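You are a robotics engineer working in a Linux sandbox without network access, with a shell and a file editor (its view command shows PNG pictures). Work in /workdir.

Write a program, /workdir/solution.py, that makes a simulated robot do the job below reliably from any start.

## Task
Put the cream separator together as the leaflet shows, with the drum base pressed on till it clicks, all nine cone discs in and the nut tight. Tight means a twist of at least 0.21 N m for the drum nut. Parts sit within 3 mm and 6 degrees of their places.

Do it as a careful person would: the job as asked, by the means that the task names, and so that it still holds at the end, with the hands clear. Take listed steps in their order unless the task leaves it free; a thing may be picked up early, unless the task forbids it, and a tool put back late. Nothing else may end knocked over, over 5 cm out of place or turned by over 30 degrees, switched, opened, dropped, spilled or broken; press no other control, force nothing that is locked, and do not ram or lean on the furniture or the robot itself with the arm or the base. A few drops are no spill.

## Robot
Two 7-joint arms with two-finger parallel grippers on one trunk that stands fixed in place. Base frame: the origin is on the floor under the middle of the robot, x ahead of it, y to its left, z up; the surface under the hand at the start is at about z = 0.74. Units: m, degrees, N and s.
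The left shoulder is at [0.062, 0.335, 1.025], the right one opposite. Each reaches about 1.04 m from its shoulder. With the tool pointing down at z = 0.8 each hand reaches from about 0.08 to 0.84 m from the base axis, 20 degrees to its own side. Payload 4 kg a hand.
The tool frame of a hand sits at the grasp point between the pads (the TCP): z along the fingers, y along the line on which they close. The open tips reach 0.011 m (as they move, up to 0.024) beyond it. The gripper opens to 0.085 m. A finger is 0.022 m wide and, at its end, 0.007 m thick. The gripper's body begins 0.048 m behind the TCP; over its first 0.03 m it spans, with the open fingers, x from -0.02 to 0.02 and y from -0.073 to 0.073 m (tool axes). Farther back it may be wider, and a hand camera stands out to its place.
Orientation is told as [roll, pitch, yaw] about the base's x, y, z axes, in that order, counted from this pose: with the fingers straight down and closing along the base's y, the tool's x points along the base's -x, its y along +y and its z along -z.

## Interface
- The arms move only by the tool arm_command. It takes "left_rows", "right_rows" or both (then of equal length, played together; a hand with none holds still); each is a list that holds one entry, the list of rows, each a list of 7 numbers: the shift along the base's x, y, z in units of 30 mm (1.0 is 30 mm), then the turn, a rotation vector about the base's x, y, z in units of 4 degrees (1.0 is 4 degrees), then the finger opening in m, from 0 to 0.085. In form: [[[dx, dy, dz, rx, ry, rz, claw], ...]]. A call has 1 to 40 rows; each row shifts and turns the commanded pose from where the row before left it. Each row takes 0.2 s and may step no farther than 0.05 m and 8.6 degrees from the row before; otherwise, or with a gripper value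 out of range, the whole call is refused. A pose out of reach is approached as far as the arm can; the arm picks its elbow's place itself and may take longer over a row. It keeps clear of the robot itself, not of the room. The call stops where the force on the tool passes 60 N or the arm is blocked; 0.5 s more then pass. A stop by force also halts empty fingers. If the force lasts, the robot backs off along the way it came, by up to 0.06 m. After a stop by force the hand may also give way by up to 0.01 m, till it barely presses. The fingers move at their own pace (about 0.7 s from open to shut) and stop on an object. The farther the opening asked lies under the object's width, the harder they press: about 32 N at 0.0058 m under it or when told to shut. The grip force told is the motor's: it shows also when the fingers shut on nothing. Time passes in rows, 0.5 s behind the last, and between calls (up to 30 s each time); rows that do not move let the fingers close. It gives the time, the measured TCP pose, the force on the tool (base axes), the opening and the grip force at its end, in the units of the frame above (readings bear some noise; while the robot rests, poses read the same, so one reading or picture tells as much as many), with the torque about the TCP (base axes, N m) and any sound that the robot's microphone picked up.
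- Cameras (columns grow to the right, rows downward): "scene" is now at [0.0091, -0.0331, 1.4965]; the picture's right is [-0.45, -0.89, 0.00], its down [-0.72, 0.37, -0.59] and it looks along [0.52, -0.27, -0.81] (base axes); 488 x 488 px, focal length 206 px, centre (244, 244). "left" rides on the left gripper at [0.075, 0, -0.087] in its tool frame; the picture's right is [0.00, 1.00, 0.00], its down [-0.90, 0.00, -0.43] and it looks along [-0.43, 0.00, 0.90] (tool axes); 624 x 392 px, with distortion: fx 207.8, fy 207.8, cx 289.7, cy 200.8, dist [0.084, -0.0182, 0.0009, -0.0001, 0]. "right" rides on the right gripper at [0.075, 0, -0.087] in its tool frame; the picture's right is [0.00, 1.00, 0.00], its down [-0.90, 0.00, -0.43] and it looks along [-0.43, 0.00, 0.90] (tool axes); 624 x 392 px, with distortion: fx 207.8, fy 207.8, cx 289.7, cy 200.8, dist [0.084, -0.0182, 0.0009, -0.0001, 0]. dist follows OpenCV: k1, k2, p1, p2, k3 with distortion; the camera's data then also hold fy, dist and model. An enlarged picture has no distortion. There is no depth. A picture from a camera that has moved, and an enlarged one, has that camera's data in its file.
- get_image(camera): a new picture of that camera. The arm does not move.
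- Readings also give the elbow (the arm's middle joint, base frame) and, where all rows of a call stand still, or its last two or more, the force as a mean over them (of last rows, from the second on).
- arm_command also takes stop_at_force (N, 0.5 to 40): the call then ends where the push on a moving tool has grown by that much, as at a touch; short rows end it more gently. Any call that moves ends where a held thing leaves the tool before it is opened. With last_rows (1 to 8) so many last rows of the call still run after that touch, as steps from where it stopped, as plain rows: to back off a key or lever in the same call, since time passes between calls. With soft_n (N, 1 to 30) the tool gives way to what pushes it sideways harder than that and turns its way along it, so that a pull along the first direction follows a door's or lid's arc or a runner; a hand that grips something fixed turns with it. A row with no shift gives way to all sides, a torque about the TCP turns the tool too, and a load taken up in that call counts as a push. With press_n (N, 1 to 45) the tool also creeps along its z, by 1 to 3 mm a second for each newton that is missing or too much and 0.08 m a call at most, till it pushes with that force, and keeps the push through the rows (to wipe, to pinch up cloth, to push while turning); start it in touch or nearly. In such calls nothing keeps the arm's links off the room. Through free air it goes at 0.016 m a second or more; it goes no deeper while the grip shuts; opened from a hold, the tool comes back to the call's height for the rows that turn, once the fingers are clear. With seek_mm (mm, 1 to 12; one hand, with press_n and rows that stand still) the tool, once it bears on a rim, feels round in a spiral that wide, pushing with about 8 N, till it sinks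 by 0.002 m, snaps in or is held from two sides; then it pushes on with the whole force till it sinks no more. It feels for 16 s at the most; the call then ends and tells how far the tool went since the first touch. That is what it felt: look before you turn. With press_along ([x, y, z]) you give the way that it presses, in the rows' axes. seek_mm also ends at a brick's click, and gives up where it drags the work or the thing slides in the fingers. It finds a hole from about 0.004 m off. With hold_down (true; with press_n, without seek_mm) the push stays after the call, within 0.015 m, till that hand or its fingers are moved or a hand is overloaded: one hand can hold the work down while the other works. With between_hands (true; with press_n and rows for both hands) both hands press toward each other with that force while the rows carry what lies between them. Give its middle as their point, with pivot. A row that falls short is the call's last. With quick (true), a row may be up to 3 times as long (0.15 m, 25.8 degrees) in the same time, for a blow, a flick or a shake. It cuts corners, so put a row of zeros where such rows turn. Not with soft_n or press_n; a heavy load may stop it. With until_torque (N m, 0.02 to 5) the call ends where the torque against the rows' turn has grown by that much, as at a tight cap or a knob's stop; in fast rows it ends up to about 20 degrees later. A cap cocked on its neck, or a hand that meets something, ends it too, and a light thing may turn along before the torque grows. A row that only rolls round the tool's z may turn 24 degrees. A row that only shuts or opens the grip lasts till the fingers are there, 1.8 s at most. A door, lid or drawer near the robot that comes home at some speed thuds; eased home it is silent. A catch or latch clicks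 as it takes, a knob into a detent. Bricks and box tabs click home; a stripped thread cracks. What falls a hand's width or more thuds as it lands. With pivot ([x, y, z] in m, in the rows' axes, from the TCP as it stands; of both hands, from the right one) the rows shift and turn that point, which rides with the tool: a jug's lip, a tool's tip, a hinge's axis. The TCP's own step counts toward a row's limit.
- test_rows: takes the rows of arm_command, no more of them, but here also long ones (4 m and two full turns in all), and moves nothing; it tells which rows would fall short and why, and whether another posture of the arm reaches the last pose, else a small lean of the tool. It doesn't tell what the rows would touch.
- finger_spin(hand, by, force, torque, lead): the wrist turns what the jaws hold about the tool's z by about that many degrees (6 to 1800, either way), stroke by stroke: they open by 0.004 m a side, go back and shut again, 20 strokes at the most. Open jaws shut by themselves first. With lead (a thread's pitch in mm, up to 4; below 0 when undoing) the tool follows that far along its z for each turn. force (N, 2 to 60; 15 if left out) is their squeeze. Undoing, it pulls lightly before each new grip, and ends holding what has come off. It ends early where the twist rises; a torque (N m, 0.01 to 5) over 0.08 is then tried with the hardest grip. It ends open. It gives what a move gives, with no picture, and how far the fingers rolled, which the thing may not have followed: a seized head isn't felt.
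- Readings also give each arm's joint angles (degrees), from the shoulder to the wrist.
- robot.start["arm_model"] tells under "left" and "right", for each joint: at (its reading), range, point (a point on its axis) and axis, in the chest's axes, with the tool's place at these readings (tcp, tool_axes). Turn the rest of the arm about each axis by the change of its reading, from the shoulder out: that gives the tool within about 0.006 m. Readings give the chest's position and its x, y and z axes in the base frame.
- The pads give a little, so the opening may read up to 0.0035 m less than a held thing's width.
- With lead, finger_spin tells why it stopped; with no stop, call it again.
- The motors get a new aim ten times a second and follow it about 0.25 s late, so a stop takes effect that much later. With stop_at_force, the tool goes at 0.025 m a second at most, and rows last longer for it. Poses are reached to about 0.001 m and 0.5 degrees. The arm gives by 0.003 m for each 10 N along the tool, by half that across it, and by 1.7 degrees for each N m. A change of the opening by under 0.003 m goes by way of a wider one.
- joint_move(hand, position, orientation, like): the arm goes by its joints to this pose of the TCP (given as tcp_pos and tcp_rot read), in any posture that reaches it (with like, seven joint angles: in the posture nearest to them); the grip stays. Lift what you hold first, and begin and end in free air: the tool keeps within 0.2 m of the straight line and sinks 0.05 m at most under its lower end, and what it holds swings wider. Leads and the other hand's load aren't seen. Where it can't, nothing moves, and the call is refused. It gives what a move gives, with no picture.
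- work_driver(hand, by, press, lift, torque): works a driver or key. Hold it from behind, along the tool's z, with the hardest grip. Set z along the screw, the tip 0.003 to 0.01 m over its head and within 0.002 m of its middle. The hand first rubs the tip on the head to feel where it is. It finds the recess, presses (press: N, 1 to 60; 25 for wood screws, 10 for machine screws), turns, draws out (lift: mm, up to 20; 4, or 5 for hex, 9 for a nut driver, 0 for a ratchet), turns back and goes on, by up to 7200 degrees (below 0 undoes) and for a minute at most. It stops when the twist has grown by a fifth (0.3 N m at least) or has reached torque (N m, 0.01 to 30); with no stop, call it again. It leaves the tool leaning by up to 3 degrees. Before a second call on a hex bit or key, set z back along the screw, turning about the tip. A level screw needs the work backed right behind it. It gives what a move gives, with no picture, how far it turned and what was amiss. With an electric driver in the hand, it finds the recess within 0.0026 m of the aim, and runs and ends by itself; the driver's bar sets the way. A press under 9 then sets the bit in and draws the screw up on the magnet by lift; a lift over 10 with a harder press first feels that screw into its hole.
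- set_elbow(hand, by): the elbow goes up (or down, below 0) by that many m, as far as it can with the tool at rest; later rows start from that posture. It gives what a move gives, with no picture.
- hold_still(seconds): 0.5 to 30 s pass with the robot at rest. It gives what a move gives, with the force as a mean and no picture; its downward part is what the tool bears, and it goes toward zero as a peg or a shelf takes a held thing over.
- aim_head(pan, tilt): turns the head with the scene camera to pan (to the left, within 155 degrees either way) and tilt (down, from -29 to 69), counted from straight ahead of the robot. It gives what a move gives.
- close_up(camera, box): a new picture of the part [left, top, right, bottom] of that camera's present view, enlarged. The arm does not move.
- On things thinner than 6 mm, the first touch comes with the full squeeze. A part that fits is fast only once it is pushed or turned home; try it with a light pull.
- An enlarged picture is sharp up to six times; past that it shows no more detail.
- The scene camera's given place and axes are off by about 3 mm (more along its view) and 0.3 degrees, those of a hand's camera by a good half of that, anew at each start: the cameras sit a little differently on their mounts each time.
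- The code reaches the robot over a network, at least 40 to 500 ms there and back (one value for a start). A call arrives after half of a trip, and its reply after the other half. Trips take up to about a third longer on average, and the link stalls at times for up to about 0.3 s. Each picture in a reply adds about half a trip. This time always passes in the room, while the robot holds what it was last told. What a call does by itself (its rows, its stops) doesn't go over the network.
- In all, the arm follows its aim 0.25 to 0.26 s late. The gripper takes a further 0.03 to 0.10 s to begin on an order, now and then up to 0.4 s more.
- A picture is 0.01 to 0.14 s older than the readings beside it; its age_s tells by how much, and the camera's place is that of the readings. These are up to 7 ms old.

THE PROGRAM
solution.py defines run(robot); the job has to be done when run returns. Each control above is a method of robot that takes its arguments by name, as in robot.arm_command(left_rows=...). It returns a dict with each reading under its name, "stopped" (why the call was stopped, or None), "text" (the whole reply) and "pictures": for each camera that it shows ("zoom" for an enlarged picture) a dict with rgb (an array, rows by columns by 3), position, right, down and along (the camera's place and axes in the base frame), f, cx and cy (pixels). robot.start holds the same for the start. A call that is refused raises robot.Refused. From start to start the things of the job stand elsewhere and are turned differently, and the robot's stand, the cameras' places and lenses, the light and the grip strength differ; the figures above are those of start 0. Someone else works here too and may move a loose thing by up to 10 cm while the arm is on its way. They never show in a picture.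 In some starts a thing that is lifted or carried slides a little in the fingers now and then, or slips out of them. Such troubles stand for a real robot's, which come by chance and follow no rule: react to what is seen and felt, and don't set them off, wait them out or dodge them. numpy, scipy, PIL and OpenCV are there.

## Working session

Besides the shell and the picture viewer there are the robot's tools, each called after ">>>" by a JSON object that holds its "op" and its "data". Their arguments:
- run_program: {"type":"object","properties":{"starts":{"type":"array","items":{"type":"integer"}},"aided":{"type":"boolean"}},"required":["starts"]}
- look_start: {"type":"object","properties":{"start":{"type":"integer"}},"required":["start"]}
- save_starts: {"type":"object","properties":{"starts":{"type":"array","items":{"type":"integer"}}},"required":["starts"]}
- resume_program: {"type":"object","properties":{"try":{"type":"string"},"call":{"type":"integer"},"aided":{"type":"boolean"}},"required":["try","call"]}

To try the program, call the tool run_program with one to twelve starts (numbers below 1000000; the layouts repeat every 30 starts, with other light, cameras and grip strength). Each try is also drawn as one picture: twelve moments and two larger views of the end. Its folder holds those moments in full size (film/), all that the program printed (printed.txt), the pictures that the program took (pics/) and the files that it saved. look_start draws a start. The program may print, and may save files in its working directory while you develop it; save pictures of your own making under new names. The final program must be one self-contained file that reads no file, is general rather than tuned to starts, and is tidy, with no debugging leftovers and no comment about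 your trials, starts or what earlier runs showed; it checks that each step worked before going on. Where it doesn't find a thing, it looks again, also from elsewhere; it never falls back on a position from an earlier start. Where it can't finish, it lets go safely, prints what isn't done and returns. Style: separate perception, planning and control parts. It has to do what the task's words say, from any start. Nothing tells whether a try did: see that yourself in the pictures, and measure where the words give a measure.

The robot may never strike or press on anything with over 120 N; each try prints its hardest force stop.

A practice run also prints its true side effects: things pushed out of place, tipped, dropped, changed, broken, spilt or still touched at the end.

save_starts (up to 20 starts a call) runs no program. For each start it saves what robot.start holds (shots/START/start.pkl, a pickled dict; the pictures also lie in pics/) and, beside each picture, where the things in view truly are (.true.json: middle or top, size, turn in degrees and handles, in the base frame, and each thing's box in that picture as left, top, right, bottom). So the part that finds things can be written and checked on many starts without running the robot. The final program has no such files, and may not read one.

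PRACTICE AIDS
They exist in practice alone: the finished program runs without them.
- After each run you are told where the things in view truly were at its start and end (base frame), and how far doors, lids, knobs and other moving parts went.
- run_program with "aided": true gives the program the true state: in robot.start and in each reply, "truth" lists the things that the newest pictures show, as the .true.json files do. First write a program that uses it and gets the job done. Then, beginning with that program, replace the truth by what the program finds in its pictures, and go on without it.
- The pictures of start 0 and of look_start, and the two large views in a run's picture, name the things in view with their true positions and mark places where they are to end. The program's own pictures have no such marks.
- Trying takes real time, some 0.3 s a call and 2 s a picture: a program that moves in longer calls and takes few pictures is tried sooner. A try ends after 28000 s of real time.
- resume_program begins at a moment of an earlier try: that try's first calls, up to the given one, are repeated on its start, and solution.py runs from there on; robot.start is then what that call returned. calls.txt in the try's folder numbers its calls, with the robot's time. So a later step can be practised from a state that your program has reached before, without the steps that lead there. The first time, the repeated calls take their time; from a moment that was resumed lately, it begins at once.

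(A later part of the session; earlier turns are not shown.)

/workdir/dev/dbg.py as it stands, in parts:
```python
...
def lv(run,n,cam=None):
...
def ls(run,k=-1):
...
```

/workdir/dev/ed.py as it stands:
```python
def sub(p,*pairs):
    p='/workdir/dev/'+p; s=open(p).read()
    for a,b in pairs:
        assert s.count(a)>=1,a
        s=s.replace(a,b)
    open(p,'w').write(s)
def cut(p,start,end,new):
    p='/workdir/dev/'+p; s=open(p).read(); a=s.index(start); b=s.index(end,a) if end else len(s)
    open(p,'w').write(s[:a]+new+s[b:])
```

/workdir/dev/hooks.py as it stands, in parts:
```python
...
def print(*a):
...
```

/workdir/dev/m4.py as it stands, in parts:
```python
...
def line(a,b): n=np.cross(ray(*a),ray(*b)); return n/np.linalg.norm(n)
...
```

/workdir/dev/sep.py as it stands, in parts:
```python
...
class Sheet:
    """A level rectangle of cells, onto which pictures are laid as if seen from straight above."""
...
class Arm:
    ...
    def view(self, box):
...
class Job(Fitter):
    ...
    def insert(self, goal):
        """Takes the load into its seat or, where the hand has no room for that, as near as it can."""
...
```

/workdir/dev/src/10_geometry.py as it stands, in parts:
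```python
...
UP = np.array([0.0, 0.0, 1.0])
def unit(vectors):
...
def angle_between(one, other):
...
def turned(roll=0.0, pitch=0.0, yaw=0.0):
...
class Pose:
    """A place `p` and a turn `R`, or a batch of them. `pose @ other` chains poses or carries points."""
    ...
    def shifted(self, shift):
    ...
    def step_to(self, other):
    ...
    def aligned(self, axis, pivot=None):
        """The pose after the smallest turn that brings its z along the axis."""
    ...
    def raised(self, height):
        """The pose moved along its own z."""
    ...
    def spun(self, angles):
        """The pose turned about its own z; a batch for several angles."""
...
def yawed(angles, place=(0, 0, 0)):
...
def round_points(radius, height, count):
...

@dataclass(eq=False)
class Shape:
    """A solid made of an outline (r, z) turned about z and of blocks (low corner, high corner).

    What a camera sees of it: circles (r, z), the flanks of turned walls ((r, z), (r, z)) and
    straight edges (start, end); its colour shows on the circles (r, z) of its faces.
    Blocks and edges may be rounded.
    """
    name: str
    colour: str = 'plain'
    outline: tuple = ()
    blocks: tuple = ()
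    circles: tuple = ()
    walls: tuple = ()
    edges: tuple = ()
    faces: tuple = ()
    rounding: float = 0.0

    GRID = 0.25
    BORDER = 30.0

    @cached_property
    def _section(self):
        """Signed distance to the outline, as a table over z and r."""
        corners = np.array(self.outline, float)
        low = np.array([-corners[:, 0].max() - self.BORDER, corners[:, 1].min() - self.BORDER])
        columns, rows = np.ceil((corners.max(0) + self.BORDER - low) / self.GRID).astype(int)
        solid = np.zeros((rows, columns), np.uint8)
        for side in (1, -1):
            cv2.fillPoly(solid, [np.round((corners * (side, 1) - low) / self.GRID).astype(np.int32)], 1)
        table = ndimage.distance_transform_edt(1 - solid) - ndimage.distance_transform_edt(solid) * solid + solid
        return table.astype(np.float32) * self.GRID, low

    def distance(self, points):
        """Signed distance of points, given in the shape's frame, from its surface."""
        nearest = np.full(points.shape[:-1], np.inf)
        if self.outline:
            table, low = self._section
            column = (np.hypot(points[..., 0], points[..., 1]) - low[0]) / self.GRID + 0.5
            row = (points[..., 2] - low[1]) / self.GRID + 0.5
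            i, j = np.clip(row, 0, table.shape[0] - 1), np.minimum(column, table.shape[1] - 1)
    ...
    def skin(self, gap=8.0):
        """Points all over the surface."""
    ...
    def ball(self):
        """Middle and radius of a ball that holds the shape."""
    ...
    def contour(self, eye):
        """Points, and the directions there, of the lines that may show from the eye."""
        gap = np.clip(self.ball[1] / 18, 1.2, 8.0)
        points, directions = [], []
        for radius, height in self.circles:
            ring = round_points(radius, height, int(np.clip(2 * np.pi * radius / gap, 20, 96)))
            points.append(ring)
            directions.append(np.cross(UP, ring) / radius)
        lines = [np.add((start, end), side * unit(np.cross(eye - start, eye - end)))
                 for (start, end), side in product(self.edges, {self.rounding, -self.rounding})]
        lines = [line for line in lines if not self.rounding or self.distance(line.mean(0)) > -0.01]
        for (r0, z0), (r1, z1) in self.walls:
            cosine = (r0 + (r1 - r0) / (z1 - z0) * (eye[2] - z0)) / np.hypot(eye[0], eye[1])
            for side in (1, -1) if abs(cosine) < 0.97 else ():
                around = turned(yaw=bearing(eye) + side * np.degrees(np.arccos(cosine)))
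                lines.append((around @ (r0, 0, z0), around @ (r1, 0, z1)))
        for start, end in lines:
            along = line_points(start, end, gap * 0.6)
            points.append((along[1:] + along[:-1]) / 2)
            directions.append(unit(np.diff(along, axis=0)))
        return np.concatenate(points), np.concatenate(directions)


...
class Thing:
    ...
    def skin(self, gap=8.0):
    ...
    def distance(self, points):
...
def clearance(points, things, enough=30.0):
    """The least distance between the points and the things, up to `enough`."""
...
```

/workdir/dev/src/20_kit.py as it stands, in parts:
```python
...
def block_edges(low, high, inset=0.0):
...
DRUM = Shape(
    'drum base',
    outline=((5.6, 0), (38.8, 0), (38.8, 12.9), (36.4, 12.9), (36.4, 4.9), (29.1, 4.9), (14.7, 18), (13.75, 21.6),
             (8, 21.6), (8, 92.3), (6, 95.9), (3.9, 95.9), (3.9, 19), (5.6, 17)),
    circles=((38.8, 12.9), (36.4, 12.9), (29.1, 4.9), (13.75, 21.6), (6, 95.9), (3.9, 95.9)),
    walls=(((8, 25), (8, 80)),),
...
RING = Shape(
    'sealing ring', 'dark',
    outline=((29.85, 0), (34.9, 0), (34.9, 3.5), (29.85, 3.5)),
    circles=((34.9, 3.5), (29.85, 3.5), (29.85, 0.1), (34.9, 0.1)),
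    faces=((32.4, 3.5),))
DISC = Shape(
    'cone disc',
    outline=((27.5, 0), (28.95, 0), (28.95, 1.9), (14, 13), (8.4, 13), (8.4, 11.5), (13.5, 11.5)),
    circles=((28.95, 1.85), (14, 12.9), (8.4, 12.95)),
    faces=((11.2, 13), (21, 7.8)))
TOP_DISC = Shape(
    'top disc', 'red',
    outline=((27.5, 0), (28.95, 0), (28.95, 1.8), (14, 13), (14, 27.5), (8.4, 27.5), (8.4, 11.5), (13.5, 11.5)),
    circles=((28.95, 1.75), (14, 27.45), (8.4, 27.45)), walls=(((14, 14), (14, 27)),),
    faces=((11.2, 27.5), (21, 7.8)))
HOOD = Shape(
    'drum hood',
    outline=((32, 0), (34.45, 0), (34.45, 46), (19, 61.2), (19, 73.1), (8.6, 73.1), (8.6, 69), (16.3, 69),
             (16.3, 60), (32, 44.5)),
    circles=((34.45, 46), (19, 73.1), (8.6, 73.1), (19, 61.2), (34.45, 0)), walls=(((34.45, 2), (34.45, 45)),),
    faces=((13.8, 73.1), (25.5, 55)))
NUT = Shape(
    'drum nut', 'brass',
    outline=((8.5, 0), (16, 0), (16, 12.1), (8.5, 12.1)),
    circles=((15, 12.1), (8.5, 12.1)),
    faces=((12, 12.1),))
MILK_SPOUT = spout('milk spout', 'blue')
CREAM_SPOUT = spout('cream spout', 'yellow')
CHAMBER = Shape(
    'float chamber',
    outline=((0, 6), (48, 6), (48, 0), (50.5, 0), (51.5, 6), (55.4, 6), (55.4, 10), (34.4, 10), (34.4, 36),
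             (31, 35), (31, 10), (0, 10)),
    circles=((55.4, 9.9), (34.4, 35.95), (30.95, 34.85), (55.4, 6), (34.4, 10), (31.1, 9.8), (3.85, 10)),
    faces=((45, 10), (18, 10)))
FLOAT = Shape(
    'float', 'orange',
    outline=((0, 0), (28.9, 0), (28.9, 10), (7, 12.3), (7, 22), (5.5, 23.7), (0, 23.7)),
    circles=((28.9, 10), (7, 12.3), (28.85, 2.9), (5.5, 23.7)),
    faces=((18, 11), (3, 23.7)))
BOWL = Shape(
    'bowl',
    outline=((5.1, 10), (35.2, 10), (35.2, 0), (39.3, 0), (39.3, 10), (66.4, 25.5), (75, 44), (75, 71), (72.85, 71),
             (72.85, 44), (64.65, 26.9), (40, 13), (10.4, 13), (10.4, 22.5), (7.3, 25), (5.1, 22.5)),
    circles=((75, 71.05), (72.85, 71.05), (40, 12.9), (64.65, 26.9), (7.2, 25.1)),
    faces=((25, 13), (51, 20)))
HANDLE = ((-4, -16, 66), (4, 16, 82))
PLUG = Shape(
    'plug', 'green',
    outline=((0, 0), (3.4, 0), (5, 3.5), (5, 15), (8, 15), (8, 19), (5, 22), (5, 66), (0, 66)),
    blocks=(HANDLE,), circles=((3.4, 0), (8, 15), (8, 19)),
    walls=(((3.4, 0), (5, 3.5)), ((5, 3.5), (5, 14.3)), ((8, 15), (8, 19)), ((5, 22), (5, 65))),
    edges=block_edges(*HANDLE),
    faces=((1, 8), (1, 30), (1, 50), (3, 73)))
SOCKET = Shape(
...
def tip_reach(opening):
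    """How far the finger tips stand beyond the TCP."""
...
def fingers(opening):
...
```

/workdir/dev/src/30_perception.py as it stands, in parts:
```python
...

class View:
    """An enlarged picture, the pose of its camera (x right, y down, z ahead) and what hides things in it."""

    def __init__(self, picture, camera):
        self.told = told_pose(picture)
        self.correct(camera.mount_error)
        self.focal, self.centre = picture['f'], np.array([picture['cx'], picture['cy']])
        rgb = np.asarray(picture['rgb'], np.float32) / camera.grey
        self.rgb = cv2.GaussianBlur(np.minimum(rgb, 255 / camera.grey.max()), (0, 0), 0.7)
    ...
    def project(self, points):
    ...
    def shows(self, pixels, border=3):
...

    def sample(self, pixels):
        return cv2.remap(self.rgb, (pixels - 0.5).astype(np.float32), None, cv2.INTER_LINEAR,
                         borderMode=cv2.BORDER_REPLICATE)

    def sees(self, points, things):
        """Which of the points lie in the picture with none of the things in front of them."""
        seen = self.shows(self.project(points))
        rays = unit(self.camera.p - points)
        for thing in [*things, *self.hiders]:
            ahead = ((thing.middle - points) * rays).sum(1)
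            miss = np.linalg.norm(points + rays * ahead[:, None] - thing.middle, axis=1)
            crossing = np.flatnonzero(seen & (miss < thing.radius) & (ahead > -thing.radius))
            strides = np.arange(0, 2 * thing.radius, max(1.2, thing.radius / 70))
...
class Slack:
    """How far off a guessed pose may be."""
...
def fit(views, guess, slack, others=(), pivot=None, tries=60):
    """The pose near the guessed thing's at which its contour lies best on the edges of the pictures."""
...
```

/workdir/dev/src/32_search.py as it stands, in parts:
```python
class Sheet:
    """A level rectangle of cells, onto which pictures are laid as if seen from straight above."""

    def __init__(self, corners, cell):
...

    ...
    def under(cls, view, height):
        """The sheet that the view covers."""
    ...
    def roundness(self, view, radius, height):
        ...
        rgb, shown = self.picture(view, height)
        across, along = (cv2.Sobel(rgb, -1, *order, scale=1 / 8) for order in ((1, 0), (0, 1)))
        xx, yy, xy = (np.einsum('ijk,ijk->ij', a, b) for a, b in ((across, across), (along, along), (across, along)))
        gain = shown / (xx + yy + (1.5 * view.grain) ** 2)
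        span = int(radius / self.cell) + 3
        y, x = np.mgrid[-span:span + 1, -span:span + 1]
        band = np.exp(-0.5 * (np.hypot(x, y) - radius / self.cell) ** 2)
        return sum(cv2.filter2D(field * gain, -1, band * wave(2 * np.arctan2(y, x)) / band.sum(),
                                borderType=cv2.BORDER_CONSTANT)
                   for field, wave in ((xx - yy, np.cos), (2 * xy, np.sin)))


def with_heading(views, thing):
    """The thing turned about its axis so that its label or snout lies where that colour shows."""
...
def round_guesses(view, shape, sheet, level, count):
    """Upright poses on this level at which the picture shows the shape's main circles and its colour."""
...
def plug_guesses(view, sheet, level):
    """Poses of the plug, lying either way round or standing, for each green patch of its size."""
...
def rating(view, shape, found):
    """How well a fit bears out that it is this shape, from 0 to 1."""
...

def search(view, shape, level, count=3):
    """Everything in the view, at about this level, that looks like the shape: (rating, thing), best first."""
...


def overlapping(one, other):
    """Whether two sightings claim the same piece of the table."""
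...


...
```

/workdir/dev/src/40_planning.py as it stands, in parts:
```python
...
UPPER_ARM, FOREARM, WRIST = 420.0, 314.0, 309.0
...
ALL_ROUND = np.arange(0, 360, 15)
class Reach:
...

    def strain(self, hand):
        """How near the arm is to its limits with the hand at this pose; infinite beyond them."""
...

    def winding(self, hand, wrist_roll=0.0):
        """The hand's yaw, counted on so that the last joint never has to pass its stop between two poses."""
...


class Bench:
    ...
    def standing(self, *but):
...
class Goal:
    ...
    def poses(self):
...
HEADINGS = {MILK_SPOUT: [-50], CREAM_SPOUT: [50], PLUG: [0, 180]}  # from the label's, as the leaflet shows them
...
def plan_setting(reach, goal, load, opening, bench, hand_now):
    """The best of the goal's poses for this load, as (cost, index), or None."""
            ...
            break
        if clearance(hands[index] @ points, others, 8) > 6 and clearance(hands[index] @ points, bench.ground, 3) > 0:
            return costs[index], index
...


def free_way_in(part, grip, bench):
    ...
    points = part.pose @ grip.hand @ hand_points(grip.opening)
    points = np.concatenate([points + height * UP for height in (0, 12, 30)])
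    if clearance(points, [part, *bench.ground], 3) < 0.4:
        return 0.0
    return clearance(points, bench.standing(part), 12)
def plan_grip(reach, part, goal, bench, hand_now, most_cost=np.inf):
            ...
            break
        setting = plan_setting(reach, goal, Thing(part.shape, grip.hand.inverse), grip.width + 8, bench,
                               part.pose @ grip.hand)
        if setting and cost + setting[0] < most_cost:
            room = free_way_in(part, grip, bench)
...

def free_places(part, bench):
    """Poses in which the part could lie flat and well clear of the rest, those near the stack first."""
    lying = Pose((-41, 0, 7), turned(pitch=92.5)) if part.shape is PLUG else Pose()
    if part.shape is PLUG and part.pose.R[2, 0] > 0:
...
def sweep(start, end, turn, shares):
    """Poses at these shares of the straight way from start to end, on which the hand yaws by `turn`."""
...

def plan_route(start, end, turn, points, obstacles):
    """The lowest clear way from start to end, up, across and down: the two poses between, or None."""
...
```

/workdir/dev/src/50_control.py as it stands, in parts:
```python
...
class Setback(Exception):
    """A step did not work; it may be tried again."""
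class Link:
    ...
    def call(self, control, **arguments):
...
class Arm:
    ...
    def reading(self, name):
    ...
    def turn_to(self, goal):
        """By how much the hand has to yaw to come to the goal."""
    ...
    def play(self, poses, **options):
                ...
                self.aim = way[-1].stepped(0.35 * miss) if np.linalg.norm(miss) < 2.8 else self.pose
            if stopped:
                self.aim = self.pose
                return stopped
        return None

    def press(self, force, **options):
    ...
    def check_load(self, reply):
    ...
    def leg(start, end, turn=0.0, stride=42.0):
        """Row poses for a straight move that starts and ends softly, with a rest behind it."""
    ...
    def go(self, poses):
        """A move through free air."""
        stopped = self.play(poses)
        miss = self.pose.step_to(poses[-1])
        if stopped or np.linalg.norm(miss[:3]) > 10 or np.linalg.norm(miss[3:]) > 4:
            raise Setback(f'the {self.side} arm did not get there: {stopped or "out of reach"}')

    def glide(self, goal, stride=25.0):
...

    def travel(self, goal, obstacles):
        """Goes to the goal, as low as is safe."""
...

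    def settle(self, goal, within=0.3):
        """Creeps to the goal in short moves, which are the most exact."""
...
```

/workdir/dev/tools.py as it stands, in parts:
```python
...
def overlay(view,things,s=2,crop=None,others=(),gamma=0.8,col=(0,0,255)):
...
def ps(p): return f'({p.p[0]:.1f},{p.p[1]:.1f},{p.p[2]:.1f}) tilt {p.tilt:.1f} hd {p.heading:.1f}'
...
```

View /workdir/v/a.png

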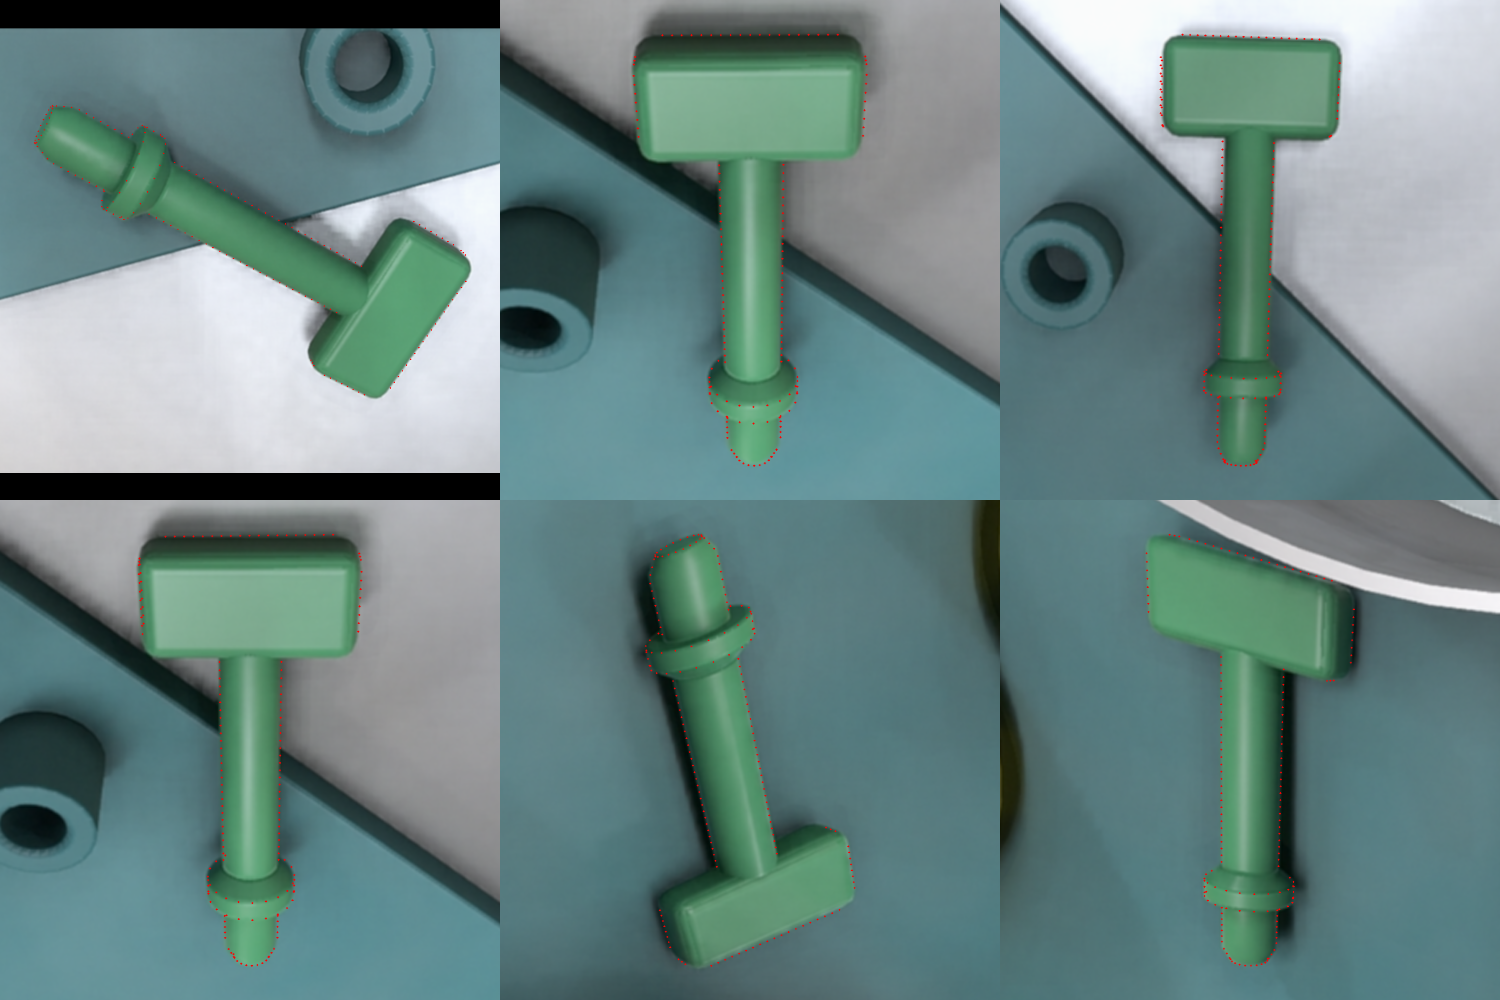

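```bash
cd /workdir/dev; python3 - <<'E'
from ed import *
sub('src/10_geometry.py',("self.distance(line.mean(0)) > -0.01","self.distance(line).max() > -0.01"))
sub('src/20_kit.py',
("HANDLE = ((-4, -16, 66), (4, 16, 82))","HANDLE = ((-5, -17, 65), (5, 17, 83))"),
("    edges=block_edges(*HANDLE),\n","    edges=block_edges(*HANDLE, 3), rounding=3.0,\n"))

# ---- planning
cut('src/40_planning.py','    def strain(self, hand):','    def winding',
'''    def joints(self, hand):
        """The ways from the shoulder to the elbow and to the wrist."""
        to_wrist = hand.p + WRIST * hand.axis - self.shoulder
        span, along = np.linalg.norm(to_wrist, axis=-1, keepdims=True), unit(to_wrist)
        ahead = (UPPER_ARM ** 2 - FOREARM ** 2 + span ** 2) / (2 * span)
        aside = np.sqrt(np.maximum(UPPER_ARM ** 2 - ahead ** 2, 0))
        return along * ahead + unit(UP - along * along[..., 2:]) * aside, to_wrist

    def strain(self, hand):
        """How near the arm is to its limits with the hand at this pose; infinite beyond them."""
        elbow, wrist = self.joints(hand)
        hinge = np.cross(wrist - elbow, -hand.axis)
        shares = np.abs([(np.linalg.norm(wrist, axis=-1) - 497) / 227,
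                         (angle_between(wrist - elbow, -hand.axis) - 64) / 50,
                         angle_between(hinge, np.cross(UP, wrist)) / 120,
                         angle_between(hinge, -hand.R[..., 1]) / 165])
        return np.where(shares.max(0) < 1, (shares ** 8).sum(0), np.inf)

''')
cut('src/40_planning.py','def plan_route(',None,
'''def plan_route(reach, start, end, turn, points, obstacles):
    """The lowest clear way up, across and down, as legs (from, to, yaw), or None.

    Where a leaning hand cannot go so high, it crosses upright.
    """
    def clear(pose):
        return clearance(pose @ points, obstacles, 13) > 12

    def lifted(pose, level):
        return pose.shifted(max(level - pose.p[2], 0) * UP)

    def way(one, other, yaw):
        step = one.step_to(other)
        count = int(max(np.linalg.norm(step[:3]) / 15, abs(yaw) / 8, angle_between(one.axis, other.axis) / 4))
        return sweep(one, other, yaw, np.linspace(0, 1, count + 2))

    def stops(pose, level, upright):
        if not upright or pose.tilt < 3:
            return [pose, lifted(pose, level)]
        free = next(filter(clear, (pose.shifted(height * UP) for height in range(0, 150, 15))), pose)
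        return [pose, free, lifted(free.aligned(UP), level)]

    fallback = None
    for level, upright in product(max(start.p[2], end.p[2]) + np.arange(0, 300, 15), (False, True)):
        up, down = stops(start, level, upright), stops(end, level, upright)[::-1]
        legs = [*zip(up, up[1:], [0, 0]), (up[-1], down[0], turn), *zip(down, down[1:], [0, 0])]
        reachable = all(np.isfinite(reach.strain(pose)) for leg in legs for pose in way(*leg)[1:-1])
        if (reachable or not fallback) and all(clear(pose) for leg in legs[1:-1] for pose in way(*leg)):
            if reachable:
                return legs
            fallback = legs
    return fallback


''')
cut('src/40_planning.py','@dataclass\nclass Hold','@dataclass\nclass Goal',
'''@dataclass
class Hold:
    """Where the fingers take a part: across `width`, with their tips at height `tips`, never under `floor`.

    They open by `play` more than that, and may stay higher by `spare` where the ground is in their way.
    """
    width: float
    tips: float
    floor: float
    play: float
    most_lean: float = 40.0
    off_axis: float = 0.0
    spare: float = 0.0


HOLDS = {
    DRUM: Hold(16, 64, 50, 24), RING: Hold(70, -2.5, -8, 12, most_lean=30, spare=4.5),
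    DISC: Hold(58, -3, -14, 14, spare=4.5), TOP_DISC: Hold(28, 15.5, 13.5, 16), HOOD: Hold(38, 62.5, 60.5, 16),
    NUT: Hold(32.2, 2.5, 2, 12, spare=4), CHAMBER: Hold(68.8, 15, 12.5, 14),
    FLOAT: Hold(14, 13.8, 13.3, 16, most_lean=30), BOWL: Hold(20.8, 15, 14.6, 16, most_lean=20),
    MILK_SPOUT: Hold(4.0, 21, 20, 13, most_lean=20, off_axis=53.7),
    CREAM_SPOUT: Hold(4.0, 21, 20, 13, most_lean=20, off_axis=53.7)}


@dataclass
class Grip:
    hand: Pose  # in the part's frame
    width: float
    opening: float
    cost: float
    spare: float = 0.0
    grounded: bool = False  # whether the finger tips go down to the ground


def round_grips(shape):
    hold = HOLDS[shape]
    for lean in np.arange(0, hold.most_lean + 1, 10):
        contact = max(hold.tips + 4, hold.floor + 4 * np.cos(np.radians(lean)) + 11 * np.sin(np.radians(lean)))
        for side, yaw in product({hold.off_axis, -hold.off_axis}, ALL_ROUND):
            hand = Pose().spun(yaw) @ Pose((0, side, contact), turned(pitch=lean)).raised(tip_reach(hold.width) - 4)
            yield Grip(hand, hold.width, hold.width + hold.play, lean / 10, hold.spare)


def plug_grips(pose):
    """A standing plug is pinched from above; a lying one is taken aslant, by its handle or its stem."""
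    if pose.tilt < 30:
        for lean, yaw in product((0, 15, 30), (90, 270)):
            hand = Pose().spun(yaw) @ Pose((0, 0, 70), turned(pitch=lean)).raised(tip_reach(10))
            yield Grip(hand, 10.0, 28.0, lean / 10)
        return
    top_up = Pose().spun(0 if pose.R[2, 0] > 0 else 180)
    for slant, flip, (width, place, cost) in product((35, 45, 60, 75, 90, 105), (0, 180), ((34, 61, 0), (10, 35, 1))):
        tips = (11 * abs(np.cos(np.radians(slant))) - 5, 0, place + slant / 9)
        hand = top_up @ Pose(tips, turned(pitch=slant)).raised(tip_reach(width)).spun(flip)
        lean = (pose @ hand).tilt
        yield Grip(hand, width, width + 12, cost + lean / 30 + max(slant - 45, 0) / 45 + flip / 180, spare=3.5)


def grips(part):
    return plug_grips(part.pose) if part.shape is PLUG else round_grips(part.shape)


def over_ground(grip, part, bench):
    """The grip, raised where the shut fingers would go into the ground; None if that takes too much."""
    hand = part.pose @ grip.hand
    tips = hand @ np.concatenate([fingers(round(opening)).skin(4.0) for opening in (grip.width, grip.opening)])
    depth = (bench.level(tips) - tips[:, 2]).max()
    if depth < -1.2:
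        return grip
    if depth > grip.spare:
        return None
    return Grip(part.pose.inverse @ hand.shifted(depth * UP), grip.width, grip.width + 9, grip.cost, grounded=True)


''')
sub('src/40_planning.py',
("""    points = np.concatenate([points + height * UP for height in (0, 12, 30)])
    if clearance(points, [part, *bench.ground], 3) < 0.4:
""","""    points = np.concatenate([points + height * UP for height in (0, 6, 12, 20, 30)])
    if clearance(points, [part], 3) < 0.4 or clearance(points + 2 * UP, bench.ground, 3) < 0:
"""),
("""        setting = plan_setting(reach, goal, Thing(part.shape, grip.hand.inverse), grip.width + 8, bench,
                               part.pose @ grip.hand)
""","""        grip = over_ground(grip, part, bench)
        setting = grip and plan_setting(reach, goal, Thing(part.shape, grip.hand.inverse), grip.width + 8, bench,
                                        part.pose @ grip.hand)
"""),
("clearance(hands[index] @ points, bench.ground, 3) > 0:","clearance(hands[index] @ points, bench.ground, 3) > -2.5:"),
("lying = Pose((-41, 0, 7), turned(pitch=92.5))","lying = Pose((-41, 0, 8.8), turned(pitch=92.7))"),
)
cut('src/40_planning.py','def free_places(','HOVER = ',
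'''def free_places(part, bench, near):
    """Poses in which the part could lie flat and well clear of the rest, at the four places nearest to a point."""
    lying = Pose((-41, 0, 8.8), turned(pitch=92.7)) if part.shape is PLUG else Pose()
    if part.shape is PLUG and part.pose.R[2, 0] > 0:
        lying = lying.spun(180)
    width = np.hypot(*(lying @ part.shape.skin())[:, :2].T).max() + 6
    outline = cv2.convexHull(np.concatenate([mat.skin(100.0) for mat in bench.mats])[:, :2].astype(np.float32))

    def free(spot):
        cover = spot + np.concatenate([round_points(radius, 10, 24) for radius in (width, width / 2, 0)])
        return (cv2.pointPolygonTest(outline, tuple(spot[:2]), True) > width and (bench.level(cover) == spot[2]).all()
                and clearance(cover, bench.standing(part), 40) > 25)

    places = Sheet(outline[:, 0], 40.0).places.reshape(-1, 2)
    spots = np.insert(places, 2, bench.level(places), axis=1)[np.argsort(np.linalg.norm(places - near[:2], axis=1))]
    return [yawed(heading, spot) @ lying for spot in islice(filter(free, spots), 4)
            for heading in (ALL_ROUND[::2] if part.shape in HEADINGS else [0])]


''')

# ---- control
cut('src/50_control.py','    def travel(self, goal, obstacles):','    def settle',
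'''    def raise_elbow(self):
        """Keeps the arm in the posture that the plans count on, high over everything."""
        sag = (self.reach.shoulder + self.reach.joints(self.pose)[0] - 1000 * self.reading('elbow'))[2]
        if sag > 15:
            self.check_load(self.link.call('set_elbow', hand=self.side, by=float(sag / 1000)))
            self.aim = self.pose

    def travel(self, goal, obstacles):
        """Goes to the goal: up, across and down."""
        if not self.load:
            self.raise_elbow()
        legs = plan_route(self.reach, self.aim, goal, self.turn_to(goal), self.points, obstacles)
        if legs is None:
            raise Setback(f'the {self.side} arm has no clear way')
        strides = [20.0] + [42.0] * (len(legs) - 2) + [25.0]
        self.go([pose for leg, stride in zip(legs, strides) if leg[2] or np.linalg.norm(leg[0].step_to(leg[1])) > 0.1
                 for pose in self.leg(*leg, stride)] or [goal])
        if not self.load:
            self.raise_elbow()

''')
sub('src/50_control.py',
("""            if stopped:
                self.aim = self.pose
                return stopped
        return None
""","""            if stopped or np.linalg.norm(miss[:3]) > 7 or np.linalg.norm(miss[3:]) > 4:
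                self.aim = self.pose
                return stopped or 'out of reach'
        return None
"""),
("""        miss = self.pose.step_to(poses[-1])
        if stopped or np.linalg.norm(miss[:3]) > 10 or np.linalg.norm(miss[3:]) > 4:
            raise Setback(f'the {self.side} arm did not get there: {stopped or "out of reach"}')
""","""        if stopped:
            raise Setback(f'the {self.side} arm did not get there: {stopped}')
"""))
E
grep -n "press\b\|self.press\|arm.press" src/*.py; grep -a -A3 'press_home' ../runs/015_start1/log.txt | cut -c1-200 | head; grep -a 'snap' -A4 ../runs/015_start?/log.txt | cut -c1-250
```

```text
src/10_geometry.py:11:from contextlib import suppress
src/50_control.py:96:    def press(self, force, **options):
src/60_job.py:47:        with suppress(Setback):
src/60_job.py:359:                self.arm.press(force)
src/60_job.py:390:            self.press_home()
36 123s ert>press_home>press>command  l [ 514.3 -141.   889. ] [ 0  0 57] F [-1.4  1.8 11.2] w16.1 q [-33  46  28  81  64] {'press_n': 12.0} heard: snap
37 125s e>let_go>set_fingers>command  l [ 514.3 -140.9  889. ] [ 0  0 57] F [0.5 0.5 0.2] w25.0 q [-33  46  28  81  64]  
38 127s t>release>rise>glide>command  l [ 514.5 -140.8  937.7] [ 0  0 57] F [-0.6 -0.1 -0.6] w25.0 q [-33  40  27  88  66]  
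39 129s >release>set_fingers>command  l [ 514.5 -140.7  937.5] [ 0  0 57] F [ 0.3 -0.4  0.8] w85.2 q [-33  40  27  88  66]  
../runs/015_start1/log.txt:36 123s ert>press_home>press>command  l [ 514.3 -141.   889. ] [ 0  0 57] F [-1.4  1.8 11.2] w16.1 q [-33  46  28  81  64] {'press_n': 12.0} heard: snap
../runs/015_start1/log.txt-37 125s e>let_go>set_fingers>command  l [ 514.3 -140.9  889. ] [ 0  0 57] F [0.5 0.5 0.2] w25.0 q [-33  46  28  81  64]  
../runs/015_start1/log.txt-38 127s t>release>rise>glide>command  l [ 514.5 -140.8  937.7] [ 0  0 57] F [-0.6 -0.1 -0.6] w25.0 q [-33  40  27  88  66]  
../runs/015_start1/log.txt-39 129s >release>set_fingers>command  l [ 514.5 -140.7  937.5] [ 0  0 57] F [ 0.3 -0.4  0.8] w85.2 q [-33  40  27  88  66]  
../runs/015_start1/log.txt-   fit in_seat [40] drum base (514.7,-141.1,801.2 t0.1 h177.4) step [-0.   0.1 -0.   0.1  0.  -0. ] m0.97 s0.92
--
../runs/015_start2/log.txt:35 125s ert>press_home>press>command  l [ 402.6 -279.4  889.5] [  0  10 137] F [-4.   5.8 10.2] w16.0 q [  5  50  -1  67 -18] {'press_n': 12.0} heard: snap
../runs/015_start2/log.txt-36 128s e>let_go>set_fingers>command  l [ 402.6 -279.4  889.4] [  0  10 137] F [-1.6 -0.2 -0.4] w25.0 q [  5  50  -1  66 -18]  
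../runs/015_start2/log.txt-37 130s t>release>rise>glide>command  l [ 404.6 -281.5  939.9] [  0  10 137] F [0.2 1.3 0. ] w25.0 q [  5  42  -1  75 -18]  
../runs/015_start2/log.txt-38 132s >release>set_fingers>command  l [ 404.6 -281.4  939.5] [  0  10 137] F [-0.4  0.5 -0.2] w85.1 q [  5  42  -1  75 -18]  
../runs/015_start2/log.txt-   fit in_seat [39] drum base (405.8,-282.4,801.4 t0.0 h-178.1) step [-0.   0.3  0.2 -0.  -0.  -0. ] m0.97 s0.92
```

```bash
cd /workdir/dev; python3 - <<'E'
from ed import *
sub('src/32_search.py',
("""class Sheet:
""",'''def edge_directions(rgb, grain):
    """For each pixel, the cosine and sine of twice the bearing across its edge, weighted by the edge's clearness."""
    across, along = (cv2.Sobel(rgb, -1, *order, scale=1 / 8) for order in ((1, 0), (0, 1)))
    xx, yy, xy = (np.einsum('ijk,ijk->ij', a, b) for a, b in ((across, across), (along, along), (across, along)))
    return np.stack([xx - yy, 2 * xy]) / (xx + yy + (1.5 * grain) ** 2)


class Sheet:
'''),
("""        across, along = (cv2.Sobel(rgb, -1, *order, scale=1 / 8) for order in ((1, 0), (0, 1)))
        xx, yy, xy = (np.einsum('ijk,ijk->ij', a, b) for a, b in ((across, across), (along, along), (across, along)))
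        gain = shown / (xx + yy + (1.5 * view.grain) ** 2)
""",""),
("field * gain, -1","field * shown, -1"),
("zip_dummy" if False else "in ((xx - yy, np.cos), (2 * xy, np.sin)))","in zip(edge_directions(rgb, view.grain), (np.cos, np.sin)))"))
cut('src/32_search.py','def search(','def overlapping',
'''def bear_out(view, shape, guesses, slack, others=()):
    """Those of the guesses that a fit bears out, as sightings (rating, thing)."""
    sightings = []
    for guess in guesses:
        rough = fit([view], Thing(shape, guess), slack, others, tries=60)
        if rough.match > 0.3:
            fine = fit([view], with_heading([view], Thing(shape, rough.pose)), Slack(1.5, 4, 3), others, tries=20)
            sightings.append((rating(view, shape, fine), Thing(shape, fine.pose)))
    return [entry for entry in sightings if entry[0] > 0.55]


def search(view, shape, level, count=3):
    """Sightings of everything at about this level that looks like the shape as it is laid out."""
    sheet = Sheet.under(view, level)
    guesses = plug_guesses(view, sheet, level) if shape is PLUG else round_guesses(view, shape, sheet, level, count)
    return bear_out(view, shape, guesses, Slack(4, 6, 5, 10))


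ATTITUDES = [turned(pitch=tilt, yaw=yaw) for tilt in range(0, 181, 15)
             for yaw in np.linspace(0, 360, int(24 * np.sin(np.radians(tilt))) + 1, endpoint=False)]


def search_tumbled(view, shape, places, others=()):
    """Sightings of the shape in any attitude, with its lowest point at the height of one of the places."""
    places = places[view.shows(view.project(places))]
    if not len(places):
        return []
    centre = places.mean(0)
    blur = 1.3 * view.focal / np.linalg.norm(centre - view.camera.p)
    fields = cv2.GaussianBlur(np.dstack(edge_directions(view.rgb, view.grain)), (0, 0), blur)
    poses, scores = [], []
    for turn in ATTITUDES:
        pose = Pose(-(turn @ shape.ball[0]) * (1, 1, 0) - (shape.skin() @ turn[2]).min() * UP, turn)
        there = pose.shifted(centre)
        points, directions = shape.contour(there.inverse @ view.camera.p)
        visible = np.flatnonzero(view.sees(there @ points, [Thing(shape, there)], framed=False))
        chosen = visible[::len(visible) // 50 + 1]
        along = view.project(there @ (points + directions)[chosen]) - view.project(there @ points[chosen])
        doubled = 2 * np.arctan2(along[:, 0], -along[:, 1])
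        samples = np.concatenate([sample(fields, view.project(batch[:, None] + pose @ points[chosen]))
                                  for batch in np.array_split(places, len(places) // 4000 + 1)])
        poses.append(pose)
        scores.append((samples * np.c_[np.cos(doubled), np.sin(doubled)]).sum(-1).mean(-1) * len(visible) ** 0.25)
    scores, guesses = np.array(scores), []
    for _ in range(4):
        near = np.linalg.norm(places - places[scores.max(0).argmax()], axis=1) < 20
        guesses += [poses[index].shifted(places[near][scores[index, near].argmax()])
                    for index in np.argsort(-scores[:, near].max(1))[:5]]
        scores[:, near] = -1
    return bear_out(view, shape, guesses, Slack(3, 8, 8, 8), others)


''')
sub('src/30_perception.py',
("""    def sample(self, pixels):
        return cv2.remap(self.rgb, (pixels - 0.5).astype(np.float32), None, cv2.INTER_LINEAR,
                         borderMode=cv2.BORDER_REPLICATE)

    def sees(self, points, things):
        \"\"\"Which of the points lie in the picture with none of the things in front of them.\"\"\"
        seen = self.shows(self.project(points))
        rays = unit(self.camera.p - points)
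        for thing in [*things, *self.hiders]:
""","""    def sample(self, pixels):
        return sample(self.rgb, pixels)

    def sees(self, points, things):
        \"\"\"Which of the points lie in the picture with none of the things in front of them.\"\"\"
        return self.unhidden(points, [*things, *self.hiders], self.shows(self.project(points)))

    def unhidden(self, points, things, among=True):
        seen = np.broadcast_to(among, len(points)).copy()
        rays = unit(self.camera.p - points)
        for thing in things:
"""),
("class View:",'''def sample(picture, pixels):
    return cv2.remap(picture, (pixels - 0.5).astype(np.float32), None, cv2.INTER_LINEAR,
                     borderMode=cv2.BORDER_REPLICATE)


class View:'''))
sub('src/32_search.py',("view.sees(there @ points, [Thing(shape, there)], framed=False)","view.unhidden(there @ points, [Thing(shape, there)])"))
E
cat > t3.py <<'E'
from dbg import *
st=ls('015_start2','0083'); b=st['bench']
ims=[]
for n in (85,91):
    v=lv('015_start2',n); t=time.time()
    c=np.array([349,-17.]); P=Sheet([c-130,c+130],3.0).places.reshape(-1,2); P=np.insert(P,2,b.level(P),axis=1)
    for th in b.loose+b.stack: P=P[np.linalg.norm((P-th.middle)[:,:2],axis=1)>th.radius]
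    S=search_tumbled(v,DISC,P); print(len(P),time.time()-t)
    for r,th in S: print(round(r,2),ps(th.pose),th.pose.axis)
    print([(round(r,2),ps(th.pose)) for r,th in search(v,DISC,765,12)])
    th=max(S,key=lambda e:e[0])[1]; ims.append(overlay(v,[th],crop=400,s=4))
v=lv('015_start2',87); f=fit([v],th,Slack(4,4,3),tries=100); print(ps(f.pose),f.match); ims.append(overlay(v,[Thing(DISC,f.pose)],crop=400))
cv2.imwrite('../v/a.png',np.hstack(ims))
E
python3 t3.py
```

```text
6071 3.361544132232666
0.92 (350.1,-16.5,766.7) tilt 41.6 hd 42.3 [0.5 0.4 0.7]
0.93 (350.1,-16.5,766.8) tilt 41.6 hd 22.2 [0.5 0.4 0.7]
0.94 (350.2,-16.7,766.2) tilt 41.5 hd 29.2 [0.5 0.4 0.7]
0.59 (352.2,-15.2,768.3) tilt 139.9 hd 52.5 [-0.5 -0.4 -0.8]
0.83 (333.8,-148.4,778.9) tilt 120.3 hd -90.9 [ 0.1  0.9 -0.5]
0.82 (334.6,-148.4,778.9) tilt 120.2 hd -102.5 [ 0.1  0.9 -0.5]
0.79 (337.3,-148.9,778.3) tilt 120.3 hd -79.0 [ 0.   0.9 -0.5]
0.73 (345.1,-126.1,790.4) tilt 55.1 hd -91.0 [-0.  -0.8  0.6]
0.81 (327.9,-122.1,794.3) tilt 56.3 hd -86.0 [-0.1 -0.8  0.6]
[(np.float64(0.97), '(439.2,65.7,765.2) tilt 0.2 hd -0.0'), (np.float64(0.97), '(354.2,70.3,764.8) tilt 0.2 hd 0.0'), (np.float64(0.98), '(443.7,153.2,765.9) tilt 0.2 hd -0.0'), (np.float64(0.96), '(524.0,61.1,765.6) tilt 0.1 hd -0.0'), (np.float64(0.97), '(519.1,-26.4,765.9) tilt 0.2 hd -0.0'), (np.float64(0.99), '(528.9,148.7,765.5) tilt 0.3 hd 0.0'), (np.float64(0.99), '(358.9,157.9,765.2) tilt 0.2 hd -0.0'), (np.float64(0.58), '(354.5,-12.6,772.2) tilt 14.0 hd 1.1')]
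6071 2.62442946434021
0.92 (350.0,-16.5,767.0) tilt 41.8 hd 22.2 [0.5 0.4 0.7]
0.91 (350.0,-16.5,767.0) tilt 41.8 hd 42.4 [0.5 0.4 0.7]
0.91 (350.1,-16.7,766.4) tilt 41.7 hd 29.2 [0.5 0.4 0.7]
0.69 (348.9,-16.7,768.2) tilt 140.1 hd 179.6 [ 0.6  0.1 -0.8]
[(np.float64(0.96), '(439.1,65.6,765.4) tilt 0.4 hd 0.0'), (np.float64(0.97), '(524.1,60.9,765.5) tilt 0.3 hd -0.0'), (np.float64(0.96), '(443.8,153.0,765.7) tilt 0.2 hd -0.0'), (np.float64(0.97), '(354.1,70.2,764.9) tilt 0.4 hd 0.0'), (np.float64(0.97), '(519.6,-26.8,765.0) tilt 0.3 hd 0.0'), (np.float64(0.98), '(528.9,148.5,765.5) tilt 0.4 hd 0.0'), (np.float64(0.99), '(358.9,157.7,765.4) tilt 0.4 hd 0.0')]
(350.1,-16.7,766.7) tilt 41.4 hd 22.3 0.9723756906077348
```

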